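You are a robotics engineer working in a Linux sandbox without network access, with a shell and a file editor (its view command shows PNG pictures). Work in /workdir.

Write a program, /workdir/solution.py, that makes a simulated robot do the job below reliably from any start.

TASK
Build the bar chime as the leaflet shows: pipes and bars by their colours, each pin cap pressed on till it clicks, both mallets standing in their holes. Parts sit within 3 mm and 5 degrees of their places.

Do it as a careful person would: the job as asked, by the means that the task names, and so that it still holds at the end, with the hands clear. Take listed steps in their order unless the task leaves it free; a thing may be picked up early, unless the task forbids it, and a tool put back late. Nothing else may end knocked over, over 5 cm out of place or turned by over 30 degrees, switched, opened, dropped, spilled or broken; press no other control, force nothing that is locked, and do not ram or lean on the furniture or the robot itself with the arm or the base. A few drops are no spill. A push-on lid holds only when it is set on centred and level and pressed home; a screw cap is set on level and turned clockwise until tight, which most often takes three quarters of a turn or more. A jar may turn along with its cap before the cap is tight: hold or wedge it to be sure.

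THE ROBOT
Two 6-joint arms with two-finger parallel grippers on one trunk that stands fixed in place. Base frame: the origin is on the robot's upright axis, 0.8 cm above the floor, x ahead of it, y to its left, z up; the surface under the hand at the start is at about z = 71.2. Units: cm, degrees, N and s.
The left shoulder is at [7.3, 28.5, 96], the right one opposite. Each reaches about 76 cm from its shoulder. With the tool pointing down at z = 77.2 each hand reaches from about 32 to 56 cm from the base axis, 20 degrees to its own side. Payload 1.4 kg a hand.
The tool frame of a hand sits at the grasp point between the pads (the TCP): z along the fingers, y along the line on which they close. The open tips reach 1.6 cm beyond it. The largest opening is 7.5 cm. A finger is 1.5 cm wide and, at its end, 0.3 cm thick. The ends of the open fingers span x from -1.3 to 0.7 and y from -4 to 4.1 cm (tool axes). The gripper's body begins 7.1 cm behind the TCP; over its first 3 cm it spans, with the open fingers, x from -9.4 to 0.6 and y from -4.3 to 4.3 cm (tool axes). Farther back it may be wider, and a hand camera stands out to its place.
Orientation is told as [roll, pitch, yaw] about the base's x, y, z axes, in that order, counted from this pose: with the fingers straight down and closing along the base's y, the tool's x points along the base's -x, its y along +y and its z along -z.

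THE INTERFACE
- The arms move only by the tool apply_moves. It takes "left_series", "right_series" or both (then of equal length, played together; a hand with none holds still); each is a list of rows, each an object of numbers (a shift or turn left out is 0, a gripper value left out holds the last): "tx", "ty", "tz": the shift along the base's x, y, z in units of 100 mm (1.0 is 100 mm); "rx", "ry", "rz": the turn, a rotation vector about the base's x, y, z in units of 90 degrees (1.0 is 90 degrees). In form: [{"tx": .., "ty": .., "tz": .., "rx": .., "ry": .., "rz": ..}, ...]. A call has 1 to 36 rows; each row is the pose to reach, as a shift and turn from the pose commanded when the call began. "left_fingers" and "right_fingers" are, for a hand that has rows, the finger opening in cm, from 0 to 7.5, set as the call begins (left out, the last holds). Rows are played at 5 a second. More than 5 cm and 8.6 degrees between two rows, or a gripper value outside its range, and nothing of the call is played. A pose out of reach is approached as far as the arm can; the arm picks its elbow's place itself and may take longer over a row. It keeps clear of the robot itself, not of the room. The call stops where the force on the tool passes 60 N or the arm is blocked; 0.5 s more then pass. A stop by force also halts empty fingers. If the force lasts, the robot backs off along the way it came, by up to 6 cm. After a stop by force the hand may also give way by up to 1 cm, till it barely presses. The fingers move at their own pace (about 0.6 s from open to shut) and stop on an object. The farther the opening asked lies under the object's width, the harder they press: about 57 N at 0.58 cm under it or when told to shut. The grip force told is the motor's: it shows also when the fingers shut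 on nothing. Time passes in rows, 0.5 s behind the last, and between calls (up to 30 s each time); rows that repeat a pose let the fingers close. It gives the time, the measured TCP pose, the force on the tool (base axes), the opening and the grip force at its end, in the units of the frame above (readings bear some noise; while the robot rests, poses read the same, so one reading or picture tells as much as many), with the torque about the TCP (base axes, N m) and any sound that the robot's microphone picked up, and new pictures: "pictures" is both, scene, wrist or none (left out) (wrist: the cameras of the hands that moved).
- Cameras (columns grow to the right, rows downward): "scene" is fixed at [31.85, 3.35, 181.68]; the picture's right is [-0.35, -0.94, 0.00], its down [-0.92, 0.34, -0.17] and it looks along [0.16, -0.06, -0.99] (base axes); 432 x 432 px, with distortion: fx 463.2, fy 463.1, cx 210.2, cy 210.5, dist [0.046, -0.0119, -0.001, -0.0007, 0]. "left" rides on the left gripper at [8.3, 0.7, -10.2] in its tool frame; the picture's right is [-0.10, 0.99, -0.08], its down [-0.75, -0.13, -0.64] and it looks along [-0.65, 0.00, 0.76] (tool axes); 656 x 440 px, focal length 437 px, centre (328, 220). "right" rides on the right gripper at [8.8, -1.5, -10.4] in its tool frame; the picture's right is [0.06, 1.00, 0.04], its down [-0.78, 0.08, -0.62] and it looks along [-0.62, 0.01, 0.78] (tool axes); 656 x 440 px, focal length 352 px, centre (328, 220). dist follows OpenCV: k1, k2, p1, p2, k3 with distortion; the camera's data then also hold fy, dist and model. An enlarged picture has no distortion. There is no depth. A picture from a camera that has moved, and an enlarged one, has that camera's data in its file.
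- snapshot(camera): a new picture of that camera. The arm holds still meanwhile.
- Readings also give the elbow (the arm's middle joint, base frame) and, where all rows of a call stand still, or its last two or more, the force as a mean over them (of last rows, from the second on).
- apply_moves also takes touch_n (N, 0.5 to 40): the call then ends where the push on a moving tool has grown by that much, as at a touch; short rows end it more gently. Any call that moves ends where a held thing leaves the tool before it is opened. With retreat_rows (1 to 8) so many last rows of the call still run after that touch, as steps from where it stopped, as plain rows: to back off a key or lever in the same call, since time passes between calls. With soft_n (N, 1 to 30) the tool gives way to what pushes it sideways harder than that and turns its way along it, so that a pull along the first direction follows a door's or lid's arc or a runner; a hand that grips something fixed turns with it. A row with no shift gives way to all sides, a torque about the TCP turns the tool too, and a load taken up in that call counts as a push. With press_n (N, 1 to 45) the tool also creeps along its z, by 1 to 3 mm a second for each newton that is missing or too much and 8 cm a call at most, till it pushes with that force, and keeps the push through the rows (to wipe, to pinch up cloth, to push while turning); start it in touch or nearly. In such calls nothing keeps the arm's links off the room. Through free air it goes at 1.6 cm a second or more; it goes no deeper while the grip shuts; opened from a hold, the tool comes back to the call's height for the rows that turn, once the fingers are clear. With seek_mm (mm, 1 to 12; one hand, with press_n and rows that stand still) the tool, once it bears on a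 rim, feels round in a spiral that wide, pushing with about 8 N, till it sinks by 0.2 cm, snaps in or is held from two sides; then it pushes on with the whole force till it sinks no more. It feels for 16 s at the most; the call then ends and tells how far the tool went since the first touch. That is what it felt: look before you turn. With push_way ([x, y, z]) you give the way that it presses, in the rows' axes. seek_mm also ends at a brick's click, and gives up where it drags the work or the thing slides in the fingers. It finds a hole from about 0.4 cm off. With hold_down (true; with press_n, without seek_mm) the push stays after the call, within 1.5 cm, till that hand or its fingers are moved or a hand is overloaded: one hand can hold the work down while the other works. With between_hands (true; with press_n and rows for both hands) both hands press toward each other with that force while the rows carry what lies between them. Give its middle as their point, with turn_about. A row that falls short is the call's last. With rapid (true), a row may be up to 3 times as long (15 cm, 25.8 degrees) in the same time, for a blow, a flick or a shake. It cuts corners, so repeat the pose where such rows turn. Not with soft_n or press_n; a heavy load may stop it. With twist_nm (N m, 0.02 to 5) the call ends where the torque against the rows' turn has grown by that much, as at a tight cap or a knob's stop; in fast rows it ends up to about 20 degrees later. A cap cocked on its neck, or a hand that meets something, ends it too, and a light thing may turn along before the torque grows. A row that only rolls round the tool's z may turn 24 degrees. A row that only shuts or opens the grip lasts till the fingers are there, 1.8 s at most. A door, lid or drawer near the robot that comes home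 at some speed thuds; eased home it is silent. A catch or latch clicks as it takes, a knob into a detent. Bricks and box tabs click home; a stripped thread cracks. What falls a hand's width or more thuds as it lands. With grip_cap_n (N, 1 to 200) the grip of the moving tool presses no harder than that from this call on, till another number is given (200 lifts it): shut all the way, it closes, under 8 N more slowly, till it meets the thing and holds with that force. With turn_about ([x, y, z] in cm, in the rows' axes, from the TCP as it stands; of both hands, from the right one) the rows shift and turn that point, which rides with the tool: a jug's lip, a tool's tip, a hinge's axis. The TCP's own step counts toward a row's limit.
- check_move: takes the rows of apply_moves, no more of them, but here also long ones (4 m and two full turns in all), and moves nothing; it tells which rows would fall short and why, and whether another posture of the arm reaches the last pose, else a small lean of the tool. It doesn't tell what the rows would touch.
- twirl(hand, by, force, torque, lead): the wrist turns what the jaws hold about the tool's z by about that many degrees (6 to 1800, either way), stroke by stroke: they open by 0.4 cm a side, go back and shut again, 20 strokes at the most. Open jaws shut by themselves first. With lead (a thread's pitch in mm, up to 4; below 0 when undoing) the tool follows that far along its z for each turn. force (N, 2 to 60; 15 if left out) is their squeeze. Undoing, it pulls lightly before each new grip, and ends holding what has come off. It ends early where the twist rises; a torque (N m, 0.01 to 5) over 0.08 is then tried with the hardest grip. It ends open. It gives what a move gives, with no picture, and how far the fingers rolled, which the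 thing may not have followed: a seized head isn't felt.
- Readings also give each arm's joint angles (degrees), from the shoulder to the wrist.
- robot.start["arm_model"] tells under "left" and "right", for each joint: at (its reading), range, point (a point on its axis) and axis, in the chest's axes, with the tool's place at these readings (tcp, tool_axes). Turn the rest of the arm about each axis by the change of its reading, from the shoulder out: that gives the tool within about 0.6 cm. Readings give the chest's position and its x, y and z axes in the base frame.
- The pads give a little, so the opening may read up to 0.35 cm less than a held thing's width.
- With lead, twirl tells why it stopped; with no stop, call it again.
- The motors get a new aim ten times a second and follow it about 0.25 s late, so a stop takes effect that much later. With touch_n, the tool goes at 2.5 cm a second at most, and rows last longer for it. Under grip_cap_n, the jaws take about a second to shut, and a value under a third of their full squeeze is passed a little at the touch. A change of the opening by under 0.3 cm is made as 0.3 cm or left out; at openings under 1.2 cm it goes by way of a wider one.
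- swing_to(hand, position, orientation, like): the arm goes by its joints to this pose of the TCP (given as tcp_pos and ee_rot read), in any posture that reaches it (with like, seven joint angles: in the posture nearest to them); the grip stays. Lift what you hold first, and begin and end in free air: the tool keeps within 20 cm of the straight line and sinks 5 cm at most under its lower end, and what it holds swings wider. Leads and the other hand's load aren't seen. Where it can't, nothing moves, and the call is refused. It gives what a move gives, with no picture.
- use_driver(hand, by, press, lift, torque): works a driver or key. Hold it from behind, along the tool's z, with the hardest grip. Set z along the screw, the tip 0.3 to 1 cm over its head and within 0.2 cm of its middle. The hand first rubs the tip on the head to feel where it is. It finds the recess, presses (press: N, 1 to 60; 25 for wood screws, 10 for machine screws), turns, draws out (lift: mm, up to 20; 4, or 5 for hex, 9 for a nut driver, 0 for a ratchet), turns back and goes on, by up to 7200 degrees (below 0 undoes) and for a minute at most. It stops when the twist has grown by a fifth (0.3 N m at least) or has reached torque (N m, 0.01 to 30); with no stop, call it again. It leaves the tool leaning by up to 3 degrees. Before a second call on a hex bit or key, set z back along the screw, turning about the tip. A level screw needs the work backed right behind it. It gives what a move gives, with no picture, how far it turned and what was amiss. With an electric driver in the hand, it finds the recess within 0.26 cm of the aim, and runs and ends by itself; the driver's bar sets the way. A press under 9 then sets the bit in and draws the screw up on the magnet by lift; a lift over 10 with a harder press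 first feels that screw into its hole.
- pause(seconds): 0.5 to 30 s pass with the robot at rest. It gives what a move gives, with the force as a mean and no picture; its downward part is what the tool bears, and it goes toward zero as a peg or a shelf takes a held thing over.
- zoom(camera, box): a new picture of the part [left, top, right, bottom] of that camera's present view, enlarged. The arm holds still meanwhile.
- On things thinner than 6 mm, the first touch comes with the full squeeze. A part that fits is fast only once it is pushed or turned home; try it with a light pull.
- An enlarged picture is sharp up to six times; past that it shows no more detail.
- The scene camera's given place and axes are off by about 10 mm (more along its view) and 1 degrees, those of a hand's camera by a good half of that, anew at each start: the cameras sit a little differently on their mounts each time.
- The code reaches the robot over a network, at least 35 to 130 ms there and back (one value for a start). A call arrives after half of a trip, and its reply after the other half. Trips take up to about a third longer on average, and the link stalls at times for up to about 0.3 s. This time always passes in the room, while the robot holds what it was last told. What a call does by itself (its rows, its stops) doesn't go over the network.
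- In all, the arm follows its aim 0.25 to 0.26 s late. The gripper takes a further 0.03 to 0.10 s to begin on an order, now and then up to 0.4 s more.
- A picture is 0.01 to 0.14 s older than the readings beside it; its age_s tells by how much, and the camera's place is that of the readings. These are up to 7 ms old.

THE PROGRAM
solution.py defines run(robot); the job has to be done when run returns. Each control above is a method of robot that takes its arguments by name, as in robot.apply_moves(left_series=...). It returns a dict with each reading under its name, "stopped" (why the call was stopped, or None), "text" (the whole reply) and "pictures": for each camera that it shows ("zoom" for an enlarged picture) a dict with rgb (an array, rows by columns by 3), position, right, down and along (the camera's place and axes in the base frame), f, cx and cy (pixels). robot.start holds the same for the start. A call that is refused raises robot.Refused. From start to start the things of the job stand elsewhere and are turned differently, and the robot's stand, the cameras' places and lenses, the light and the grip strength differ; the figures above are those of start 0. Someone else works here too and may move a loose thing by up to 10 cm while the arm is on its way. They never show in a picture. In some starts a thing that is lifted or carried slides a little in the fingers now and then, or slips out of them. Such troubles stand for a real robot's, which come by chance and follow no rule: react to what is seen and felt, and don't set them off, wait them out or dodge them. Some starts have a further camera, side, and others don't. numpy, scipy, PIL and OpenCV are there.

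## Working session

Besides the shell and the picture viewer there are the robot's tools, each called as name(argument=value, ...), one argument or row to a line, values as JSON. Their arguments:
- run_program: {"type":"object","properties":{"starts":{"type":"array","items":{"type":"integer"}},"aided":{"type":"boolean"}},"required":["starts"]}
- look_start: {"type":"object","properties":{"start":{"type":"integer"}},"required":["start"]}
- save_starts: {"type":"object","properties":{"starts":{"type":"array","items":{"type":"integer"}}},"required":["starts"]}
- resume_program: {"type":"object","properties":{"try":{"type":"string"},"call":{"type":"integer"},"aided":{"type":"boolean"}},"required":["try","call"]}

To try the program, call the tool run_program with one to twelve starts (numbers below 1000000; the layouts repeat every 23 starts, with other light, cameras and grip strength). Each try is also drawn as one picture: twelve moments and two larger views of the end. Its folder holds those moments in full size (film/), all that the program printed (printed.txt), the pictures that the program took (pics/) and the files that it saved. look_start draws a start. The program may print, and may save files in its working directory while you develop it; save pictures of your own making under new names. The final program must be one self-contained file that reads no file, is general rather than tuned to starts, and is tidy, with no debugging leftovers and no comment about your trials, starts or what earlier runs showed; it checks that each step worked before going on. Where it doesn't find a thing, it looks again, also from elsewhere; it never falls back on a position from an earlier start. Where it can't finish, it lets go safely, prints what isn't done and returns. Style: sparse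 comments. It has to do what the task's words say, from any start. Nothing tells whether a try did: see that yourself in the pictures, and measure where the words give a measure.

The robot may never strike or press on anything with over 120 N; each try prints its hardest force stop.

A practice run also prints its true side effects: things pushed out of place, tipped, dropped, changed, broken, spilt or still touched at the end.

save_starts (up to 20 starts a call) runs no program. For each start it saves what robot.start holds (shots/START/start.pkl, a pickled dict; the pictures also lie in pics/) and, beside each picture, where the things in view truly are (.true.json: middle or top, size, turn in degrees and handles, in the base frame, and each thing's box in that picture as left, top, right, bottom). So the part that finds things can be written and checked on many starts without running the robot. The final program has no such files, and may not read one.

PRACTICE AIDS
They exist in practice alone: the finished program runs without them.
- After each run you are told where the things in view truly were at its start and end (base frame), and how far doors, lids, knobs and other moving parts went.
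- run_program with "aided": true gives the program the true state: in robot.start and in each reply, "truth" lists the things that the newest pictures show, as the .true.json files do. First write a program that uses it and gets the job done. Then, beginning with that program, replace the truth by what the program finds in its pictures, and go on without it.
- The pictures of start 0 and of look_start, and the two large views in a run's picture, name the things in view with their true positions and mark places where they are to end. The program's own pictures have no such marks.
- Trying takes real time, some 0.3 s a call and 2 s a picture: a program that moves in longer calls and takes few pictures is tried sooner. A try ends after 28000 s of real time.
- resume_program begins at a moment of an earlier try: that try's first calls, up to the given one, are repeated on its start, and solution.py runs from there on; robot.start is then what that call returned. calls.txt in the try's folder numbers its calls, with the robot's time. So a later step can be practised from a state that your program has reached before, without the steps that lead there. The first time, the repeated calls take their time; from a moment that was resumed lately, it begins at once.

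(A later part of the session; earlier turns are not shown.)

```bash
cd /workdir && cat src/4_bench.py
```

```text
# ---------------------------------------------------------------- what lies where

def hinged(spread, lever):
    """A pose covariance given about a pivot, moved to the point that lies at lever from it."""
    A = np.eye(6)
    A[:3, 3:] = np.radians(np.cross(np.eye(3), lever)).T
    return A @ spread @ A.T


class Bench:
    """The frame, its surroundings and the parts, as far as they have been seen."""

    def __init__(self, T, s):
        self.T, self.s = T, s
        self.frame, self.board, self.room = (Body(f(s), T) for f in (frame_solids, board_solids, room_solids))
        self.plate, self.trunk = Body(trunk_solids()[:1], pose()), Body(trunk_solids(), pose())
        self.deck_z, self.mat_z = T[2, 3], T[2, 3] - FRAME_SIZE[2] * s
        self.pipes, self.bars = [Pipe(i, s) for i in range(6)], [Bar(i, s) for i in range(6)]
        self.caps, self.mallets = [Cap(s) for _ in range(6)], [Mallet(s) for _ in range(2)]
        self.parts = self.pipes + self.bars + self.caps + self.mallets
        cap, mallet = self.caps[0], self.mallets[0]
        self.pins = [bar.seat @ pose((bar.pins[0, 0], 0, bar.length + CAP_GAP * s + cap.length)) for bar in self.bars]
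        self.holes = [pose((MALLET_HOLE[0] * s, side * MALLET_HOLE[1] * s, mallet.length - mallet.entry))
                      for side in (1, -1)]
        self.stands = [pose((x * s, y * s, mallet.length - FRAME_SIZE[2] * s)) for x, y in STANDS]
        self.misses = []
        self.unseen = [Body([Box(-14, 0, 46, 90, -9, 1, FELT, False), Box(-1, -28, 5, 15, -9, 10.5, FELT, False)], T)]

    def next_part(self):
        """The part whose turn it is by the leaflet, with its seat set; None when all are in place."""
        for part in self.pipes + self.bars:
            if not part.done:
                return part
        for kind, seats in ((self.caps, self.pins), (self.mallets, self.holes)):
            left = [part for part in kind if not part.done]
            if left:
                seat = seats[-len(left)]
                part = min((p for p in left if p.T is not None), default=left[0], key=lambda p: (
                    self.times_missed(p, p.T), p.seat is not seat, np.hypot(*offset(p.T, self.T @ seat)[:2])))
                part.seat = seat
                return part
        return None

    def forget(self):
        """Drops what is known of the loose parts."""
        self.unseen = []
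        for part in self.parts:
            if not part.done:
                part.T, part.seat = None, None if part.colour is None else part.seat

    def shift(self, step):
        """Follows a shift of the board with all that is fitted to it."""
        motion = nudged(self.T, step) @ inv(self.T)
        for body in [self, self.frame, self.board] + [part for part in self.parts if part.done]:
            body.T = motion @ body.T

    def at_seat(self, part, point):
        seats = self.pins if isinstance(part, Cap) else self.holes if isinstance(part, Mallet) else [part.seat]
        return any(np.linalg.norm((self.T @ seat)[:3, 3] - point) < 0.6 for seat in seats)

    def off_seat(self, part):
        """How far the part's lower end is beside and above its place (cm), and how far it leans (degrees)."""
        shift = carry(part.T, part.foot) - carry(self.T @ part.seat, part.foot)
        return np.hypot(*shift[:2]), shift[2], np.linalg.norm(swing(part.T[:3, 2], UP))

    def area(self):
        """Points all over the part of the table where things may lie."""
        return carry(self.T, [(x, y, -8) for x in range(-34, 15, 2) for y in range(-48, 49, 2)])

    def bodies(self, but=None):
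        return [self.frame, self.board, self.room, self.plate] + [
            p for p in self.parts if p.T is not None and p is not but]

    def gaps(self, centres, radii, but=None, most=2.0):
        """For sets of spheres, the least gap to each body."""
        bodies = self.bodies(but) + [self.trunk] + self.unseen
        return np.stack([body.gaps(centres, radii, most).min(-1) for body in bodies], -1)

    def lift_off(self, part):
        """The shifts by which a part leaves its place: straight up, but first out from under the robot's base plate."""
        centres = carry(part.T, part.spheres[:, :3])
        if isinstance(part, Mallet) and part.T[2, 2] > 0.9 or part.T[2, 3] > self.deck_z:
            return [UP * max(part.entry + 1.5, RISE)]
        if isinstance(part, Bar):
            shifts = np.outer(np.arange(0, 10, 0.5), part.T[:3, 0] * [1, 1, 0] * np.sign(part.T[0, 0]))
            beside = centres * [1, 1, 0] + self.plate.solids[0].middle + shifts[:, None]
            out = shifts[np.argmax(self.plate.gaps(beside, part.spheres[:, 3], 0.5).min(1))]
            if out.any():
                return [UP * 0.5, out + UP * 0.7, out + UP * RISE]
        return [UP * RISE]

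    def off_mat(self, points):
        """How far points lie outside the mat's outline; below 0 inside."""
        mat = self.board.solids[0]
        return (np.abs(carry(inv(self.T), points) - mat.middle) - mat.half)[..., :2].max(-1)

    def resting(self, view, part, pixel, rests):
        """The poses in which a part whose origin shows at this pixel may lie."""
        fitted = [self.frame] + [bar for bar in self.bars if bar.done]
        under = view.T[2, 3] + view.rays(pixel)[2] * cast(view, pixel[None], fitted)[0][0]
        poses = []
        if part.colour is not None and self.at_seat(part, view.on_level(pixel, self.deck_z + part.seat[2, 3])):
            poses.append(self.T @ part.seat)
        for R, height in rests:
            if under > self.deck_z - 0.1:
                levels = [under, self.deck_z + 2.5] if isinstance(part, Bar) else [under]
            elif self.off_mat(view.on_level(pixel, self.mat_z + height)) > 0.3:
                levels = [self.mat_z - MAT * self.s]
            else:
                levels = [self.mat_z + RAIL * self.s * isinstance(part, Bar)]
            poses += [pose(view.on_level(pixel, level + height), R) for level in levels]
        return poses

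    def doubt(self, view, part):
        """How far a resting part may be from its guessed pose; only a close view tells its height and lean."""
        if isinstance(part, Mallet) and part.T[2, 2] > 0.9:
            return hinged(loose(0.15, 3), part.T[:3, 2] * part.length)
        if np.linalg.norm(view.T[:3, 3] - part.T[:3, 3]) > 24:
            return loose((0.5, 0.5, 0.02), (0.1, 0.1, 10))
        return loose(0.5, 4) if isinstance(part, (Bar, Mallet)) else loose((0.5, 0.5, 0.15), (0.5, 0.5, 10))

    def best_fit(self, view, part, guesses, reach, hands):
        """Fits the likeliest of some guessed poses, each within reach (cm); gives how well it fits and the pose."""
        known, others, ranked, fits = part.T, self.bodies(part) + hands, [], [(0, None)]
        for part.T in guesses:
            scale = view.scale(part.T[:3, 3])
            edges = Edges(view, part, hands, spacing=3, limit=100)
            shift, score = edges.best_shift(reach * scale, 1 + int(max(reach, 0.6) * scale / 16))
            moved = view.on_level(view.project(part.T[:3, 3]) + shift, part.T[2, 3])
            ranked.append((score + 0.1 * abs(part.T[2, 2]), pose(moved, part.T[:3, :3])))
        for _, part.T in sorted(ranked, key=lambda r: -r[0])[:8]:
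            edge_sets, _ = refine([Unknown([part], self.doubt(view, part))],
                                  lambda: [Edges(view, part, others, spacing=3, limit=400)], (8, 5, 3, 2))
            share, count = support(edge_sets)
            if isinstance(part, Bar):  # only the ends and holes tell the bars apart
                share = (share + edge_sets[0].support(2.5, abs(edge_sets[0].tangents[:, 0]) < 0.7)) / 2
            if count > 60 and self.plausible(part, part.T):
                fits.append((share, part.T))
                if share > 0.95:
                    break
        part.T = known
        return max(fits, key=lambda f: f[0])

    def plausible(self, part, T):
        """Whether the part at T stays out of all else."""
        spheres = part.spheres[-5:] if isinstance(part, Mallet) else part.spheres
        centres, radii = carry(T, spheres[:, :3]), spheres[:, 3]
        ignored = [self.room, self.frame] if self.at_seat(part, T[:3, 3]) else [self.room]
        return all(body.gaps(centres, radii, 0).min() > (-0.9 if body is self.board else -0.6)
                   for body in self.bodies(part) if body not in ignored)

    def hue_error(self, view, part, T, hands):
        """How far (radians) the picture's hue is from the part's paint, where that should show."""
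        solid = next(s for s in part.solids if tuple(s.colour) == PAINT[part.colour])
        box = view.project(carry(T, solid.corners))
        pixels = np.stack(np.meshgrid(*np.linspace(box.min(0), box.max(0), 25).T), -1).reshape(-1, 2)
        owners = cast(view, pixels, [Body(part.solids, T)] + self.bodies() + hands)[1]
        pixels = pixels[view.inside(pixels) & (owners == id(solid))]
        tint = view.tint_at(pixels) if len(pixels) else 0
        return hue_gap(tint, PAINT[part.colour]) if abs(tint) > 0.7 * VIVID[part.colour] else np.pi

    def search(self, view, hands):
        """Looks for the parts whose places aren't known: first upright, then in any way they can lie."""
        xs, ys = np.meshgrid(np.arange(-36, 21, CELL), np.arange(-56, 56, CELL), indexing="ij")
        pixels = view.project(carry(self.T, np.stack([xs, ys, np.full_like(xs, self.mat_z + 1 - self.deck_z)], -1)))
        flat, some = view.sample(pixels), pixels[::12, ::12].reshape(-1, 2)
        table = some[view.inside(some) & (cast(view, some, self.bodies() + hands)[1] == id(self.room.solids[0]))]
        if len(table) > 30:
            view.tint = chroma(np.median(view.sample(table), axis=0))
        tints = (chroma(flat) - view.tint) * view.inside(pixels)

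        def painted_spots(kind):
            spots = np.vstack([pixels[patches(tints, part)] for part in kind])
            again = np.triu(cdist(spots, spots) < 5, 1).any(0)
            return [spot for spot in spots[~again] if not self.known_paint(view, spot)]

        for socket in self.stands + self.holes:
            for mallet in missing(self.mallets)[:1]:
                share, T = self.best_fit(view, mallet, mallet.leans(self.T @ socket), 0.2, hands)
                mallet.T = T if share > 0.6 and self.dark(view, T[:3, 3]) else None
        self.assign(view, self.bars, painted_spots(self.bars), hands)
        self.assign(view, self.pipes, pixels[rings(flat, 1.25, 0.78)], hands, upright=True)
        self.assign(view, self.pipes, painted_spots(self.pipes), hands)
        heads = [spot for spot in pixels[rings(flat, 1.08, 0.7)] if self.dark(view, view.on_level(spot, self.mat_z))]
        self.assign(view, self.mallets, heads, hands)
        spots = [spot for spot in pixels[rings(flat, 0.68, 0.52)] if self.may_be_cap(view, spot, hands)]
        poses = [self.resting(view, self.caps[0], spot, self.caps[0].rests[:1])[0] for spot in spots]
        for T in sorted(poses, key=lambda T: self.times_missed(self.caps[0], T)):
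            for cap in missing(self.caps)[:1]:
                cap.T = T if self.plausible(cap, T) else None

    def dark(self, view, point):
        return view.sample(view.project(point[None])).max() < 0.55 * np.median(view.rgb[::20, ::20])

    def surroundings(self, view, pixel, radius, hands):
        """The pixel and a ring round it (cm), and what the known things put there."""
        turns = np.arange(8) * np.pi / 4
        ring = np.c_[np.cos(turns), np.sin(turns)] * radius * view.scale(view.on_level(pixel, self.mat_z))
        pixels = np.vstack([pixel, pixel + ring])
        return pixels, *cast(view, pixels, self.bodies() + hands)

    def known_paint(self, view, pixel):
        """Whether the colour at this pixel is that of a thing known to be there."""
        drawn = self.surroundings(view, pixel, 0.4, [])[3]
        return ((hue_gap(view.tint_at(pixel), drawn) < 0.55) & (abs(chroma(drawn)) > 0.45)).any()

    def may_be_cap(self, view, pixel, hands):
        """Whether a round spot is white and stands free on a known surface."""
        pixels, depths, owners, _ = self.surroundings(view, pixel, 0.9, hands)
        grounds = [id(body.solids[0]) for body in [self.room, self.board, self.frame] + self.bars]
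        rgb = view.sample(pixels)
        return (view.inside(pixels).all() and owners[0] in grounds and np.sum(abs(depths - depths[0]) > 3) < 3
                and abs(view.tint_at(pixel)) < 0.16 and rgb[0].mean() > 0.85 * np.median(rgb[1:].mean(1)))

    def times_missed(self, part, T):
        return sum(name == part.name and np.linalg.norm(point - T[:3, 3]) < 1.2 for name, point in self.misses)

    def assign(self, view, kind, spots, hands, upright=False):
        """Gives the missing parts of one kind the poses at these pixels that fit best, all taken together."""
        parts, places, fits = missing(kind), [], {}
        merits = np.zeros((len(parts), len(parts) * len(spots)))
        for (row, part), spot in itertools.product(enumerate(parts), spots):
            if isinstance(part, Bar) and hue_gap(view.tint_at(spot), PAINT[part.colour]) > 0.6:
                continue
            guesses = self.resting(view, part, spot, part.rests[:1 if upright else None])
            share, T = self.best_fit(view, part, guesses, part.reach, hands)
            if share < (0.45 if upright or isinstance(part, Bar) else 0.58) or upright and self.times_missed(part, T):
                continue
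            error = 0 if part.colour is None else self.hue_error(view, part, T, hands)
            merit = (share - 2 * error ** 2) / (1 + self.times_missed(part, T))
            places.append(T[:2, 3])
            column = (cdist(places, places[-1:]) < 1.5).argmax()
            if error < 0.5 and merit > merits[row, column]:
                merits[row, column], fits[row, column] = merit, T
        for cell in sorted(zip(*linear_sum_assignment(merits, maximize=True)), key=lambda cell: -merits[cell]):
            if cell in fits and self.plausible(parts[cell[0]], fits[cell]):
                parts[cell[0]].T = fits[cell]


def missing(parts):
    return [part for part in parts if part.T is None]


def patches(tints, part):
    """The cells of a flattened picture at the middles of the largest patches of the part's paint."""
    mask = (hue_gap(tints, PAINT[part.colour]) < 0.45) & (abs(tints) > VIVID[part.colour])
    _, _, stats, middles = cv2.connectedComponentsWithStats(
        cv2.morphologyEx(mask.astype(np.uint8), cv2.MORPH_CLOSE, np.ones((5, 5))))
    area, extent = stats[1:, 4] * CELL ** 2, stats[1:, 2:4].max(1) * CELL
    area = area * (area > 8 if isinstance(part, Bar) else extent < 6)
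    chosen = [k for k in np.argsort(-area)[:7] if area[k] > 0.4]
    return tuple(middles[1:][chosen, ::-1].astype(int).T)


def rings(flat, radius, least):
    """The cells of a flattened picture round which the edges run in a circle, the roundest first."""
    light = np.log(cv2.GaussianBlur(flat, (0, 0), 0.7) + DIM)
    slope = (cv2.Sobel(light, -1, 1, 0) + 1j * cv2.Sobel(light, -1, 0, 1)) / 8
    field = np.mean(slope ** 2, axis=2) / (np.mean(abs(slope) ** 2, axis=2) + 0.02 ** 2)
    steps = np.arange(-14, 15) * CELL
    around = steps + 1j * steps[:, None]
    ring = abs(abs(around) - radius) < 0.2
    kernel = ring * np.exp(2j * np.angle(around)) / ring.sum()
    roundness = cv2.filter2D(field.real, -1, kernel.real) + cv2.filter2D(field.imag, -1, kernel.imag)
    peaks = (roundness == cv2.dilate(roundness, np.ones((13, 13)))) & (roundness > least)
    return tuple(np.argwhere(peaks)[np.argsort(-roundness[peaks])].T)
```

```bash
cd /workdir && cat src/5_plan.py
```

```text
# ---------------------------------------------------------------- planning

SLACK, RISE, CLEAR = 0.55, 3.2, 1.3
Move = namedtuple("Move", "arm grip pick place target")


class Planner:
    """Chooses grips, ways and viewpoints that the arms reach without touching anything."""

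    def __init__(self, bench, arms):
        self.bench, self.arms, self.margin, self.failed = bench, arms, 0.0, []

    def other(self, arm):
        return self.arms[arm is self.arms[0]]

    def apart(self, arm, spheres, others):
        """The least gap between an arm's spheres and the other arm at any of the poses others."""
        other = self.other(arm)
        centres, radii = other.spheres(np.array(others), other.width)
        few = (radii > 1) | (np.arange(len(radii)) % 6 == 0)
        mine = (spheres[1] > 1) | (np.arange(len(spheres[1])) % 6 == 0)
        own = spheres[0][..., mine, :]
        gaps = cdist(own.reshape(-1, 3), centres[:, few].reshape(-1, 3)) - np.tile(radii[few], len(others))
        return (gaps.min(1).reshape(own.shape[:-1]) - spheres[1][mine]).min(-1)

    def clearance(self, arm, T, width, most=2.0):
        spheres, other = arm.spheres(T, width), self.other(arm)
        things = self.bench.gaps(*spheres, arm.load, most + self.margin).min(-1)
        return np.minimum(things, self.apart(arm, spheres, [other.true(other.aim)]) - 2) - self.margin

    def way_out(self, arm, T, width):
        """The lowest pose straight over T that is well clear of things."""
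        poses = np.array([raised(T, h) for h in np.arange(0, 14, 0.5)])
        poses = poses[:max(np.argmax(np.r_[arm.leeway(poses) < 0.5, True]), 1)]
        gaps = np.maximum(self.clearance(arm, poses, width), -0.5 - self.margin)
        gaps = gaps[:np.argmax(np.r_[gaps < min(gaps[0], 0.3) - 0.2, True])]
        return poses[np.argmax(np.minimum(gaps, CLEAR))]

    def route(self, arm, goal, width, clear=CLEAR):
        """Rows from the arm's present aim to goal."""
        start = arm.true(arm.aim)
        ends = [self.way_out(arm, T, width) for T in (start, goal)]
        first, last = arm.inverse(np.array(ends))
        bases = arm.forward([first, last, (first + last) / 2])
        lifted = arm.inverse(np.array([raised(T, h) for T in bases for h in (0, 3, 6, 10, 15, 21)]))
        drawn_in = [(heading, *posture, *wrist) for heading, *_ in lifted[::6]
                    for posture in ((0, 90, 55), (-35, 125, 65), (-20, 80, 50)) for wrist in (first[4:], last[4:])]
        tipped = [q - (0, angle, 0, 0, 0, 0) for q in lifted[[0, 1, 6, 7, 12]] for angle in (8, 18, 32)]
        stops = arm.forward(np.vstack([lifted, drawn_in, tipped]))
        stops = stops[arm.leeway(stops) > 0.5]
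        stops = np.concatenate([ends, stops[self.clearance(arm, stops, width) > clear]])
        q, places = arm.inverse(stops), stops[:, :3, 3]
        lengths = cdist(places, places) + 0.25 * cdist(q, q) + 6
        least = self.clearance(arm, stops[:2], width) - 0.15

        @functools.cache
        def free(a, b):
            T = arm.forward(np.linspace(q[a], q[b], int(lengths[a, b] / 1.2)))
            needed = np.minimum((least + 0.1 * cdist(T[:, :3, 3], places[:2])).min(1), clear)
            return (self.clearance(arm, T, width) > needed).all()

        while True:
            before, path = dijkstra(lengths, indices=1, return_predecessors=True)[1], [0]
            if before[0] < 0 and clear == CLEAR:
                return self.route(arm, goal, width, CLEAR / 2)
            if before[0] < 0:
                raise Trouble(f"no free way for the {arm.side} arm")
            while path[-1] != 1:
                path.append(before[path[-1]])
            blocked = next((leg for leg in zip(path, path[1:]) if not free(*leg)), None)
            if blocked is None:
                break
            lengths[blocked[::-1]] = 0
        rows = arm.line(start, ends[0], 1.5) if ends[0][2, 3] > start[2, 3] else []
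        for a, b in zip(path, path[1:]):
            rows += arm.sweep(stops[a], stops[b])
        return rows + (arm.line(ends[1], goal, 1.5) if ends[1][2, 3] > goal[2, 3] else [])

    def berth(self, arm, eye=None):
        """The folded pose that is farthest from the other arm, or that hides the least from a camera at eye."""
        headings = np.arange(30, -91, -10)
        poses = arm.forward([(heading, *FOLDED) for heading in headings])
        centres, radii = arm.spheres(poses, 7.5)
        merit = np.minimum.accumulate(self.bench.room.gaps(centres, radii, 2 + self.margin).min(-1))
        if eye is not None:
            ahead = (centres - eye) @ unit(self.bench.area() - eye).T
            merit -= (np.sum((centres - eye) ** 2, -1)[..., None] - ahead ** 2 < (radii[:, None] + 2) ** 2).any(1).mean(1)
        return poses[np.argmax(merit - np.abs(headings + 30) / 1e4)]

    def viewpoints(self, arm, point, distances, elevations):
        """Free tool poses from which the hand's camera looks at point."""
        poses = []
        for distance, elevation, yaw in itertools.product(distances, elevations, range(-120, 121, 12)):
            R = facing(yaw, 63 - elevation)
            eye = point - distance * facing(yaw, 90 - elevation)[:, 2]
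            poses.append(pose(eye - R @ arm.mount[:3, 3], R))
        poses = np.array(poses)
        poses = poses[arm.leeway(poses) > 5]
        room = self.bench.gaps(*arm.spheres(poses, 7.5), None, 4 + self.margin).min(-1)
        return poses[room > 3 + self.margin]

    def lookout(self, holder, T, point):
        """A pose from which the other hand sees point from the side while the holder goes down to T."""
        arm = self.other(holder)
        poses = self.viewpoints(arm, point, (24, 30, 37, 45, 54, 64), (14, 22, 32, 45))
        if len(poses):
            poses = poses[self.apart(arm, arm.spheres(poses, 7.5), [T, raised(holder.T, 2)]) > 4.5]
        if not len(poses):
            raise Trouble("no place to look from")
        eyes = (poses @ arm.mount)[:, :3, 3]
        ring = point + [(x, y, 0.6) for x in (-0.5, 0.5) for y in (-0.5, 0.5)]
        lines = np.linspace(ring, eyes[:, None], 70, axis=2)[:, :, 3:]
        blockers = self.bench.bodies(holder.load) + [holder.hand()]
        seen = np.all([body.gaps(lines, 0.0, 1).min(-1) > 0.1 for body in blockers], axis=0).mean(1)
        sideways = np.abs(unit(eyes - point) @ T[:3, 1])
        stretch = np.linalg.norm(poses[:, :3, 3] - arm.base, axis=1)
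        travel = np.linalg.norm(poses[:, :3, 3] - arm.T[:3, 3], axis=1)
        distance = np.linalg.norm(eyes - point, axis=1)
        return poses[np.argmax(3 * seen + 3 * np.minimum(sideways, 0.8) - (2 * stretch + 2 * distance + travel) / 100)]

    def stances(self, part, T, shifts=(UP * RISE,), skews=(0,)):
        """For each arm and grip: the cost of holding the part at T and the best tool pose for it.

        The hand also has to get to these shifts from there. A skew leans it sideways; the part then
        turns into the fingers as they shut.
        """
        turns = np.array(list(itertools.product(part.spins, skews)))
        tools = np.array([spun(T, spin) @ pose(R=turn((skew, 0, 0))) for spin, skew in turns])[:, None] @ part.grips
        costs, chosen, above = [], [], shifts[-1] * UP
        passed = np.unique([0 * UP, above / 2, above, *shifts[-2:]], axis=0)
        for arm in self.arms:
            leeway = np.minimum(arm.leeway(tools), arm.leeway(pose(shifts[-1]) @ tools))
            q = arm.joints(tools)
            cost = (np.maximum(9 - leeway, 0) / 6) ** 2 + ((q[..., 4] - 90) / 70) ** 2 + (q[..., 5] / 120) ** 2
            cost += abs(turns[:, 1:]) / 3
            cost[(leeway < 1) | (tools[..., 2, 2] > 0.1)] = np.inf
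            for shift in passed:
                possible = np.isfinite(cost)
                spheres = arm.spheres(pose(shift) @ tools[possible], part.width + 2 * SLACK, loaded=False)
                gaps = self.bench.gaps(*spheres, part, 1.0)
                tight = np.sum((1 - gaps) ** 2 + 25 * np.maximum(0.1 - gaps, 0), -1)
                cost[possible] += np.where(gaps.min(-1) > -0.2, (2 - shift.any()) * tight, np.inf)
            costs.append(cost.min(0))
            chosen.append(tools[cost.argmin(0), np.arange(len(part.grips))])
        return np.array(costs), np.array(chosen)

    def stopovers(self, part, rests, count):
        """Free spots on the mat, near both arms, where the part can be put down and gripped anew."""
        bench = self.bench
        points = carry(bench.T, [(x, y, bench.mat_z - bench.deck_z)
                                 for x in np.arange(-22, 6, 1.5) for y in np.arange(-39, 40, 1.5)])
        points = points[bench.off_mat(points) < -2]
        far = cdist(points[:, :2], [arm.base[:2] for arm in self.arms]).max(1)
        spots = []
        for R, height in rests:
            centres = points[:, None] + part.spheres[:, :3] @ R.T + UP * height
            level = centres * [1, 1, 0] + UP * (bench.mat_z + 0.5)
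            things = [b for b in bench.bodies(part) if b not in (bench.board, bench.room)]
            things.append(Body(bench.board.solids[1:], bench.T))
            room = np.min([b.gaps(level, part.spheres[:, 3], 4.0).min(-1) for b in things], axis=0)
            merit = np.where((room > 1) & (bench.off_mat(centres).max(-1) < 3), room - far / 4, -np.inf)
            for _ in range(count):
                best = merit.argmax()
                if np.isfinite(merit[best]):
                    spots.append(pose(points[best] + UP * height, R))
                    merit[np.linalg.norm(points - points[best], axis=1) < 5] = -np.inf
        return spots

    def way_down(self, arm):
        """A move that puts what the arm holds down on the mat."""
        part, side = arm.load, self.arms.index(arm)
        grip = np.abs(part.grips - inv(arm.hold)).sum((1, 2)).argmin()
        for rests in (part.set_downs[:1], part.set_downs[1:]):
            tables = [(*self.stances(part, T), T) for T in self.stopovers(part, rests, 5)]
            for costs, tools, T in sorted(tables, key=lambda table: table[0][side, grip]):
                if np.isfinite(costs[side, grip]):
                    return Move(arm, part.grips[grip], None, tools[side, grip], T)
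        raise Trouble(f"no room to put the {part.name} down")

    def next_move(self, part):
        """The first move of the cheapest way to the part's seat, by stopovers if need be."""
        seat = raised(self.bench.T @ part.seat, part.drop)
        places = [part.T, seat]
        tables = [self.stances(part, part.T, self.bench.lift_off(part), (0, -7, 7, -14, 14)),
                  self.stances(part, seat, [UP * (part.entry - part.drop + 2.6)])]
        grip_costs = np.tile(part.grip_costs + 1.5, (2, 1))
        for move in self.failed[1:]:
            grip_costs[self.arms.index(move.arm)] += 3 * np.maximum(part.grips[:, :3, 2] @ move.grip[:3, 2], 0) ** 30
        for rests, count, enough in (([], 0, 7), (part.set_downs[:1], 5, 16), (part.set_downs[1:], 2, 30),
                                     (part.set_downs, 12, 0)):
            spots = self.stopovers(part, rests, count)
            places += spots
            tables += [self.stances(part, T) for T in spots]
            costs = np.array([cost for cost, _ in tables])
            legs = costs[:, None] + costs[None] + grip_costs
            total, before = dijkstra(legs.min((2, 3)), indices=1, return_predecessors=True)
            if total[0] < enough:
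                break
        if not np.isfinite(total[0]):
            self.bench.misses.append((part.name, part.T[:3, 3]))
            raise Trouble(f"no grip reaches the {part.name}")
        then = before[0]
        side, grip = np.unravel_index(legs[0, then].argmin(), costs.shape[1:])
        return Move(self.arms[side], part.grips[grip], tables[0][1][side, grip], tables[then][1][side, grip],
                    None if then == 1 else places[then])
```

```bash
cd /workdir && cat src/6_eyes.py src/7_job.py
```

```text
# ---------------------------------------------------------------- looking

def slid(T, tool, part):
    """Poses to which a part at T may have slid and turned between the fingers."""
    rng = np.random.default_rng(0)
    sizes = (0.25, 0.1, 0.25, 0.6, 10, 0) if isinstance(part, Mallet) else (0.8, 0.1, 0.6, 0.5, 10, 0.5)
    steps = rng.normal(size=(8000, 6)) * sizes * rng.uniform(0.2, 1, (8000, 1))
    poses = np.tile(T, (len(steps), 1, 1))
    poses[:, :3, 3] += steps[:, :3] @ tool[:3, :3].T
    poses[:, :3, :3] = turn(steps[:, 3:] @ tool[:3, :3].T) @ T[:3, :3]
    return poses


class Eyes:
    """Takes the pictures, calibrates arms and cameras against the frame, and keeps the bench up to date."""

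    def __init__(self, robot):
        self.robot = robot
        self.arms = [Arm(robot, "left"), Arm(robot, "right")]
        self.bench = self.plan = self.scene = None
        self.watching = False

    def set_bench(self, T, s):
        self.bench = Bench(T, s)
        self.plan = Planner(self.bench, self.arms)

    def picture(self, camera):
        return View(self.robot.snapshot(camera=camera)["pictures"][camera])

    def enlarged(self, camera, box):
        return View(self.robot.zoom(camera=camera, box=[int(round(edge)) for edge in box])["pictures"]["zoom"])

    def close_up(self, camera, T, point, span):
        """A picture about span (cm) high round point, from the camera at T."""
        whole = View(self.robot.start["pictures"][camera])
        whole.T = T
        half = whole.size / 2 * np.clip(span * whole.scale(point) / whole.size[1], 1 / 6, 1)
        middle = np.clip(whole.project(point), half, whole.size - half)
        view = self.enlarged(camera, np.r_[middle - half, middle + half]) if half[1] < 0.45 * whole.size[1] \
            else self.picture(camera)
        view.T = T
        return view

    def look(self, arm, point=UP, span=1e6):
        return self.close_up(arm.side, arm.T @ arm.mount, point, span)

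    def hands(self):
        return [arm.hand() for arm in self.arms]

    def travel(self, arm, T, width=None):
        arm.run(self.plan.route(arm, T, max(width or 0, arm.width)), width)

    def park(self, arm, eye=None):
        T = self.plan.berth(arm, eye)
        if np.abs(offset(T, arm.T)).max() > 4:
            self.travel(arm, T)

    def park_both(self, eye=None):
        for arm in self.arms * 2:
            with suppress(Trouble, self.robot.Refused):
                self.park(arm, eye)

    def reach(self, arm, T, width=None):
        """Travels to T, after the other arm has made way if it has to."""
        other = self.plan.other(arm)
        way = arm.forward(np.linspace(arm.inverse(arm.T), arm.inverse(T), 8))
        if self.plan.apart(other, other.spheres(other.T, 7.5), [*way, raised(T, -6)]) < 6:
            self.park(other)
        self.travel(arm, T, width)

    def find_bench(self):
        """The frame's rough pose and size, from the fixed cameras."""
        for camera in [name for name in ("scene", "side", "scene") if name in self.robot.start["pictures"]]:
            view = self.picture(camera)
            frame = Body(frame_solids(1), find_frame(view)[1])
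            view = self.close_up(camera, view.told, frame.T[:3, 3], 36)
            aim_roughly(view, frame, [], 20, (-2, 0, 2), (-0.04, 0, 0.04))
            edge_sets, _ = refine([Unknown([view], loose((2, 2, 5), 2))], lambda: [Edges(view, frame, [])], (8, 5, 3, 2))
            if support(edge_sets)[0] > 0.55:
                T, eye = view.told @ inv(view.T) @ frame.T, view.told[:3, 3]
                s = (eye[2] - ROUGH_DECK_Z) / (eye[2] - T[2, 3])
                return self.set_bench(pose(eye + s * (T[:3, 3] - eye), turn(UP * rotvec(T)[2])), s)
        raise Trouble("the frame is not to be seen")

    def fit_mount(self, arm, shots):
        """Finds where the camera sits on the hand, from the fingers in its pictures."""
        pairs = [(view, Body(hand_solids(width), pose())) for view, width, _ in shots]
        views, fits = [view for view, _ in pairs], []
        for first, hand in pairs[:3]:
            first.T = views[0].T = arm.mount
            mount = Unknown(views, loose((0.4, 0.4, 0.6), 0.35))
            aim_roughly(first, hand, [], 48, zooms=np.linspace(-0.1, 0.1, 5))
            mount.put(first.T)
            edge_sets, _ = refine([mount], lambda: [Edges(view, body, []) for view, body in pairs], (12, 8, 5, 3, 2))
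            fits.append((support(edge_sets)[0], mount.T))
        share, T = max(fits, key=lambda f: f[0])
        if share < 0.6:
            raise Trouble(f"the {arm.side} fingers are not to be seen")
        arm.mount = T

    def sight_frame(self, arm):
        """Looks at the frame from different postures; gives their joint readings and the frame as the hand saw it."""
        bench, shots, sightings = self.bench, [], []
        poses = np.concatenate([self.plan.viewpoints(arm, carry(bench.T, (-3, y, 0)), (20, 27, 35, 44), (20, 33, 47, 62))
                                for y in (-8, 0, 8)])
        poses = poses[self.plan.clearance(arm, poses, 7.5, 3) > 2.9]
        postures = arm.inverse(poses) * [1.5, 1, 1, 1, 1, 0.7]
        chosen = [cdist(postures, postures).sum(1).argmin()]
        for _ in range(6):
            chosen.append((cdist(postures, postures[chosen]).min(1) - 2 * poses[:, 2, 3]).argmax())
        for width in (7.5, 4.5, 6, 3, 1.5, 2.2, 3.8):
            k = min(chosen, key=lambda k: np.abs(arm.inverse(poses[k]) - arm.inverse(arm.T)).max())
            chosen.remove(k)
            self.travel(arm, poses[k], width)
            arm.fingers(width)
            shots.append((self.look(arm), arm.width, arm.read))
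        self.fit_mount(arm, shots)
        for view, width, read in shots:
            view.T, hand = arm.true(read) @ arm.mount, Body(hand_solids(width), arm.true(read))
            camera = Unknown([view], loose(2, 3))
            aim_roughly(view, bench.frame, [hand], 110, (-6, -3, 0, 3, 6), np.linspace(-0.1, 0.1, 5))

            def edges():
                hand.T = view.T @ inv(arm.mount)
                return [Edges(view, bench.frame, [hand, bench.board])]

            share, count = support(refine([camera], edges, (12, 8, 5, 3, 2))[0])
            if share > 0.65 and count > 400:
                sightings.append((arm, arm.inverse(read), inv(view.T) @ bench.T))
        if len(sightings) < 4:
            raise Trouble(f"the {arm.side} hand doesn't see the frame")
        return sightings

    def calibrate(self):
        """Fits the joint zeros and the frame's pose and size to what the hands see."""
        sightings, rough = [], self.bench
        self.plan.margin = 2.0
        for arm in self.arms:
            sightings += self.sight_frame(arm)
            self.park(arm)

        def errors(x):
            frame, found = nudged(rough.T, np.r_[x[:3], 0, 0, x[3]]), [x[5:] / 1.7, x[4:5] / 0.05]
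            for arm, q, seen in sightings:
                zero = x[5:].reshape(2, 6)[self.arms.index(arm)]
                T = arm.forward(q + zero + sag(q)) @ arm.mount @ pose(seen[:3, 3] * (1 + x[4]), seen[:3, :3])
                found.append(offset(T, frame) / [0.1, 0.1, 0.1, 0.2, 0.2, 0.2])
            return np.concatenate(found)

        x = least_squares(errors, np.zeros(17), loss="soft_l1", f_scale=2).x
        self.arms[0].zero, self.arms[1].zero = x[5:].reshape(2, 6)
        self.set_bench(nudged(rough.T, np.r_[x[:3], 0, 0, x[3]]), rough.s * (1 + x[4]))

    def overview(self):
        """The scene camera's picture, sharpened over the work area and lined up with the frame."""
        bench, view = self.bench, self.picture("scene")
        area = view.project(bench.area())
        n = int(np.ceil(12 / view.scale(bench.T[:3, 3])))
        side = view.size // n
        cells = np.unique((area[view.inside(area)] // side).clip(0, n - 1), axis=0)
        view.sharpen([self.enlarged("scene", np.r_[corner, corner + side + 4])
                      for corner in (cells * side - 2).clip(0, view.size - side - 4)])
        bodies = bench.bodies() + self.hands()
        view.T = view.told if self.scene is None else self.scene
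        aim_roughly(view, bench.frame, bodies, 90, (-3, 0, 3), (-0.03, 0, 0.03))
        refine([Unknown([view], loose(3, 3))], lambda: [Edges(view, bench.frame, bodies)], (10, 6, 3, 2))
        edge_sets, _ = refine([Unknown([view], loose(1, 1))],
                              lambda: [Edges(view, body, bodies) for body in (bench.frame, bench.board)], (4, 2, 2))
        if self.scene is None:
            self.scene = view.T
        step = offset(self.scene @ inv(view.T) @ bench.T, bench.T) * [1, 1, 0, 0, 0, 1]
        if support(edge_sets)[0] > 0.5 and np.abs(step / [1, 1, 1, 1, 1, 3]).max() > 0.2:
            bench.shift(step)
        view.T = self.scene
        return view

    def survey(self):
        """Finds all loose parts afresh, from above."""
        self.park_both(np.array(self.robot.start["pictures"]["scene"]["position"]))
        self.bench.forget()
        self.bench.search(self.overview(), self.hands())

    def look_around(self):
        """Searches the table with the hands' cameras till the next part turns up."""
        bench = self.bench
        points = [(-14, 28), (-17, 0), (-14, -28), (-28, -28), (-28, 0), (-28, 28), (4, 28), (4, -28), (-4, 0), (12, 0)]
        for point in carry(bench.T, np.c_[points, np.full(len(points), bench.mat_z - bench.deck_z)]):
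            arm = self.arms[int(point[1] < 0)]
            poses = self.plan.viewpoints(arm, point, (28, 34, 42), (35, 50, 63, 75))
            if len(poses):
                eyes = (poses @ arm.mount)[:, :3, 3]
                merit = unit(eyes - point)[:, 2] - np.linalg.norm(eyes - point, axis=1) / 60
                self.reach(arm, poses[np.argmax(merit - np.abs(arm.inverse(poses)[:, 5]) / 300)], 7.5)
                arm.fingers(7.5)
                bench.search(self.look(arm), self.hands())
                if bench.next_part().T is not None:
                    return
        raise Trouble(f"the {bench.next_part().name} is not to be found")

    def locate(self, arm, part):
        """Finds a loose part with the hand's camera, about where it is thought to lie."""
        view = self.look(arm, part.T[:3, 3], 4 + 2.5 * np.linalg.norm(part.high - part.low))
        share, T = self.bench.best_fit(view, part, part.variants(), 1.0, self.hands())
        if share < 0.6 or isinstance(part, Pipe) and abs(T[2, 3] - part.T[2, 3]) > 0.45:
            self.bench.misses.append((part.name, part.T[:3, 3]))
            raise Trouble(f"the {part.name} is not where it was")
        part.T = T

    def watch(self, holder, T, point):
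        """Sends the other hand to look at point from the side, if it can get there."""
        try:
            self.travel(self.plan.other(holder), self.plan.lookout(holder, T, point))
            self.watching = True
        except Trouble:
            self.watching = False

    def sight(self, arm, part, point, spread):
        """Measures a part over the frame from this hand and from the side; gives how well it fits."""
        bench, hands, other = self.bench, self.hands(), self.plan.other(arm)
        hand, bodies = hands[self.arms.index(arm)], bench.bodies() + hands
        middle, span = (point + part.T[:3, 3]) / 2, 7.5 + 0.9 * np.max(part.high - part.low)
        views = [self.look(arm, middle, span)]
        if self.watching:
            views.append(self.look(other, middle, span))
        if not self.watching or isinstance(part, Mallet):
            views.append(self.close_up("scene", self.scene, middle, span + 8))

        def edges(*subjects):
            hand.T = views[0].T @ inv(arm.mount)
            return [Edges(view, body, bodies, limit=500) for body in subjects for view in views]

        cameras = [Unknown([view], loose(0.3, 0.5)) for view in views]
        for view in views:
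            aim_roughly(view, bench.frame, bodies, 0.8 * view.scale(point))
        refine(cameras, lambda: edges(bench.frame), (6, 3))
        expected, eyes = hand.T @ arm.hold if arm.load else part.T, [view.T for view in views]

        def fit(start):
            part.T = start
            for camera, T in zip(cameras, eyes):
                camera.put(T)
            edge_sets, _ = refine([Unknown([part], spread)] + cameras, lambda: edges(part, bench.frame), (10, 7, 4, 3, 2))
            return support(edge_sets[:len(views)])[0], part.T, inv(hand.T) @ part.T

        fits = [fit(expected)]
        if fits[0][0] < 0.85:
            part.T, poses = expected, slid(expected, hand.T, part)
            scores = sum(Edges(view, part, bodies, limit=90).agreement(poses, 1 + int(view.scale(point) / 14)) for view in views)
            fits += [fit(poses[k]) for k in np.argsort(-scores)[:2]]
        share, part.T, arm.hold = max(fits, key=lambda f: f[0] + 0.04 * (f is fits[0]))
        return share


# ---------------------------------------------------------------- the job

class Job(Eyes):
    def pick(self, move, part):
        """Takes the part up; gives False if it lies so differently that the grip has to be planned anew."""
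        arm, opening = move.arm, part.width + 2 * SLACK
        self.reach(arm, raised(move.pick, RISE), opening)
        arm.fingers(opening)
        planned = part.spun_like(move.pick @ inv(move.grip))
        self.locate(arm, part)
        part.T = part.spun_like(planned)
        if (np.abs(offset(part.T, planned)) > [1.5, 1.5, 0.6, 15, 15, 15]).any():
            return False
        T = part.T @ inv(planned) @ move.pick
        arm.dip(T, 2.4, -0.15)
        arm.fingers(0)
        if abs(arm.width - part.width) > 0.5:
            arm.fingers(opening)
            raise Trouble(f"the {part.name} is not in the fingers")
        hold = inv(arm.T) @ part.T
        arm.load, arm.hold = part, nudged(hold, np.r_[0, -hold[1, 3], 0, swing(hold[:3, 1], (0, 1, 0))])
        for shift in self.bench.lift_off(part):
            arm.glide(pose(shift) @ T)
        return True

    def gauge(self, arm, point):
        """The held part's pose in the tool's axes, with what the arm is off by here."""
        part, axes = arm.load, block_diag(arm.T[:3, :3], arm.T[:3, :3])
        part.T = arm.T @ arm.hold
        if self.sight(arm, part, point, axes @ loose((0.3, 0.15, 0.3), (2, 4, 2)) @ axes.T) < 0.4:
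            raise Trouble(f"the {part.name} is not to be seen in the fingers")
        return inv(arm.T) @ part.T

    def entered(self, part, seat):
        mouths = np.array(part.mouths())
        points = carry(seat, part.foot) + mouths[:, :1] * self.bench.T[:3, 0]
        shifts = carry(part.T @ inv(seat), points) - points
        return (shifts[:, 2] < mouths[:, 1] - 0.25).all() and np.abs(shifts[:, :2]).max() < 0.4

    def insert(self, arm, seat, point):
        """Brings the held part into its hole or onto its pins; gives the tool's pose at the first touch."""
        part, lags = arm.load, []
        rim = raised(seat, part.entry)
        T = rim @ inv(arm.hold)
        self.reach(arm, raised(T, 2.6))
        part.T = raised(rim, 1.5)
        self.watch(arm, raised(T, -part.entry), point)
        for _ in range(12):
            lags += arm.dip(T, 2.6, 1.5, carry(arm.hold, part.foot))
            T = pose(-np.mean(lags, axis=0)) @ rim @ inv(self.gauge(arm, point))
            arm.dip(T, 1.2, float(part.mouths()[-1][1]) - part.entry - 0.95)
            self.gauge(arm, point)
            if self.entered(part, seat):
                return T
        raise Trouble(f"the {part.name} doesn't go in")

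    def release(self, arm, T):
        """Lets go of the load, which then rests at T."""
        part, arm.load = arm.load, None
        part.T = T
        arm.fingers(part.width + 2 * SLACK)
        arm.glide(raised(arm.T, RISE))

    def fit(self, move, part):
        """Puts the held part in its place and checks that it sits there."""
        arm, seat = move.arm, raised(move.place @ inv(move.grip), -part.drop)
        point = carry(seat, part.foot) + UP * part.entry
        arm.clicked = False
        home = raised(self.insert(arm, seat, point), part.drop - part.entry)
        arm.glide(home, 0.5)
        if isinstance(part, Cap):
            arm.press(home)
        self.release(arm, seat)
        share = self.sight(arm, part, point, hinged(loose(0.3, 3), UP * part.length))
        beside, above, lean = self.bench.off_seat(part)
        part.done = arm.clicked if isinstance(part, Cap) else share > 0.4 and max(beside, above) < 0.25 and lean < 4
        if not part.done:
            raise Trouble(f"the {part.name} doesn't sit in its place")

    def set_down(self, move):
        arm = move.arm
        T = move.place @ inv(move.grip) @ inv(arm.hold)
        self.reach(arm, raised(T, 2.4))
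        arm.dip(T, 1.8, -0.25)
        self.release(arm, move.target)

    def advance(self):
        """Carries the next part to its place, or a leg of the way."""
        if self.bench.next_part().T is None:
            self.look_around()
        part = self.bench.next_part()
        move = self.plan.next_move(part)
        self.plan.failed.append(move)
        if self.pick(move, part):
            if move.target is None:
                self.fit(move, part)
            else:
                self.set_down(move)
        self.plan.failed.pop()
        return part.done

    def free_hands(self):
        for arm in self.arms:
            if arm.load:
                arm.play([arm.aim] * 3)
                if arm.width > 0.45:
                    self.set_down(self.plan.way_down(arm))
                arm.load = None

    def set_up(self):
        for arm in self.arms:
            arm.fold()
        self.find_bench()
        self.calibrate()

    def place_next(self, look_first):
        """Fits one more part, looking at things afresh whenever a step fails."""
        self.plan.failed = []
        for _ in range(15):
            try:
                if look_first:
                    self.free_hands()
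                    self.survey()
                look_first = False
                if self.advance():
                    return
            except (Trouble, self.robot.Refused) as trouble:
                print(f"Looking again: {trouble}.")
                look_first = True
        raise Trouble(f"the {self.bench.next_part().name} can't be fitted")

    def build(self):
        bench = self.bench
        for kind in (bench.pipes, bench.bars, bench.caps, bench.mallets):
            for k in range(sum(not part.done for part in kind)):
                self.place_next(look_first=k == 0 or bench.next_part().T is None)

    def finish(self):
        """Lets go of whatever is held, on the mat or else on what lies under it, and draws the hands back."""
        with suppress(Trouble, self.robot.Refused):
            self.free_hands()
        for arm in self.arms:
            if arm.load:
                with suppress(Trouble, self.robot.Refused):
                    arm.play(arm.line(arm.T, raised(arm.T, self.bench.mat_z - arm.T[2, 3])), touch_n=8)
                    self.release(arm, arm.T @ arm.hold)
        if self.plan:
            self.park_both()


def run(robot):
    job = Job(robot)
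    try:
        try:
            job.set_up()
        except (Trouble, robot.Refused) as trouble:
            print(f"Looking again: {trouble}.")
            job.finish()
            job.set_up()
        job.build()
    except (Trouble, robot.Refused) as trouble:
        print(f"Stopped: {trouble}.")
    job.finish()
    left = [part.name for part in job.bench.parts if not part.done] if job.bench else ["all parts"]
    print("Not in place: " + ", ".join(left) + "." if left else "The bar chime is built.")
```

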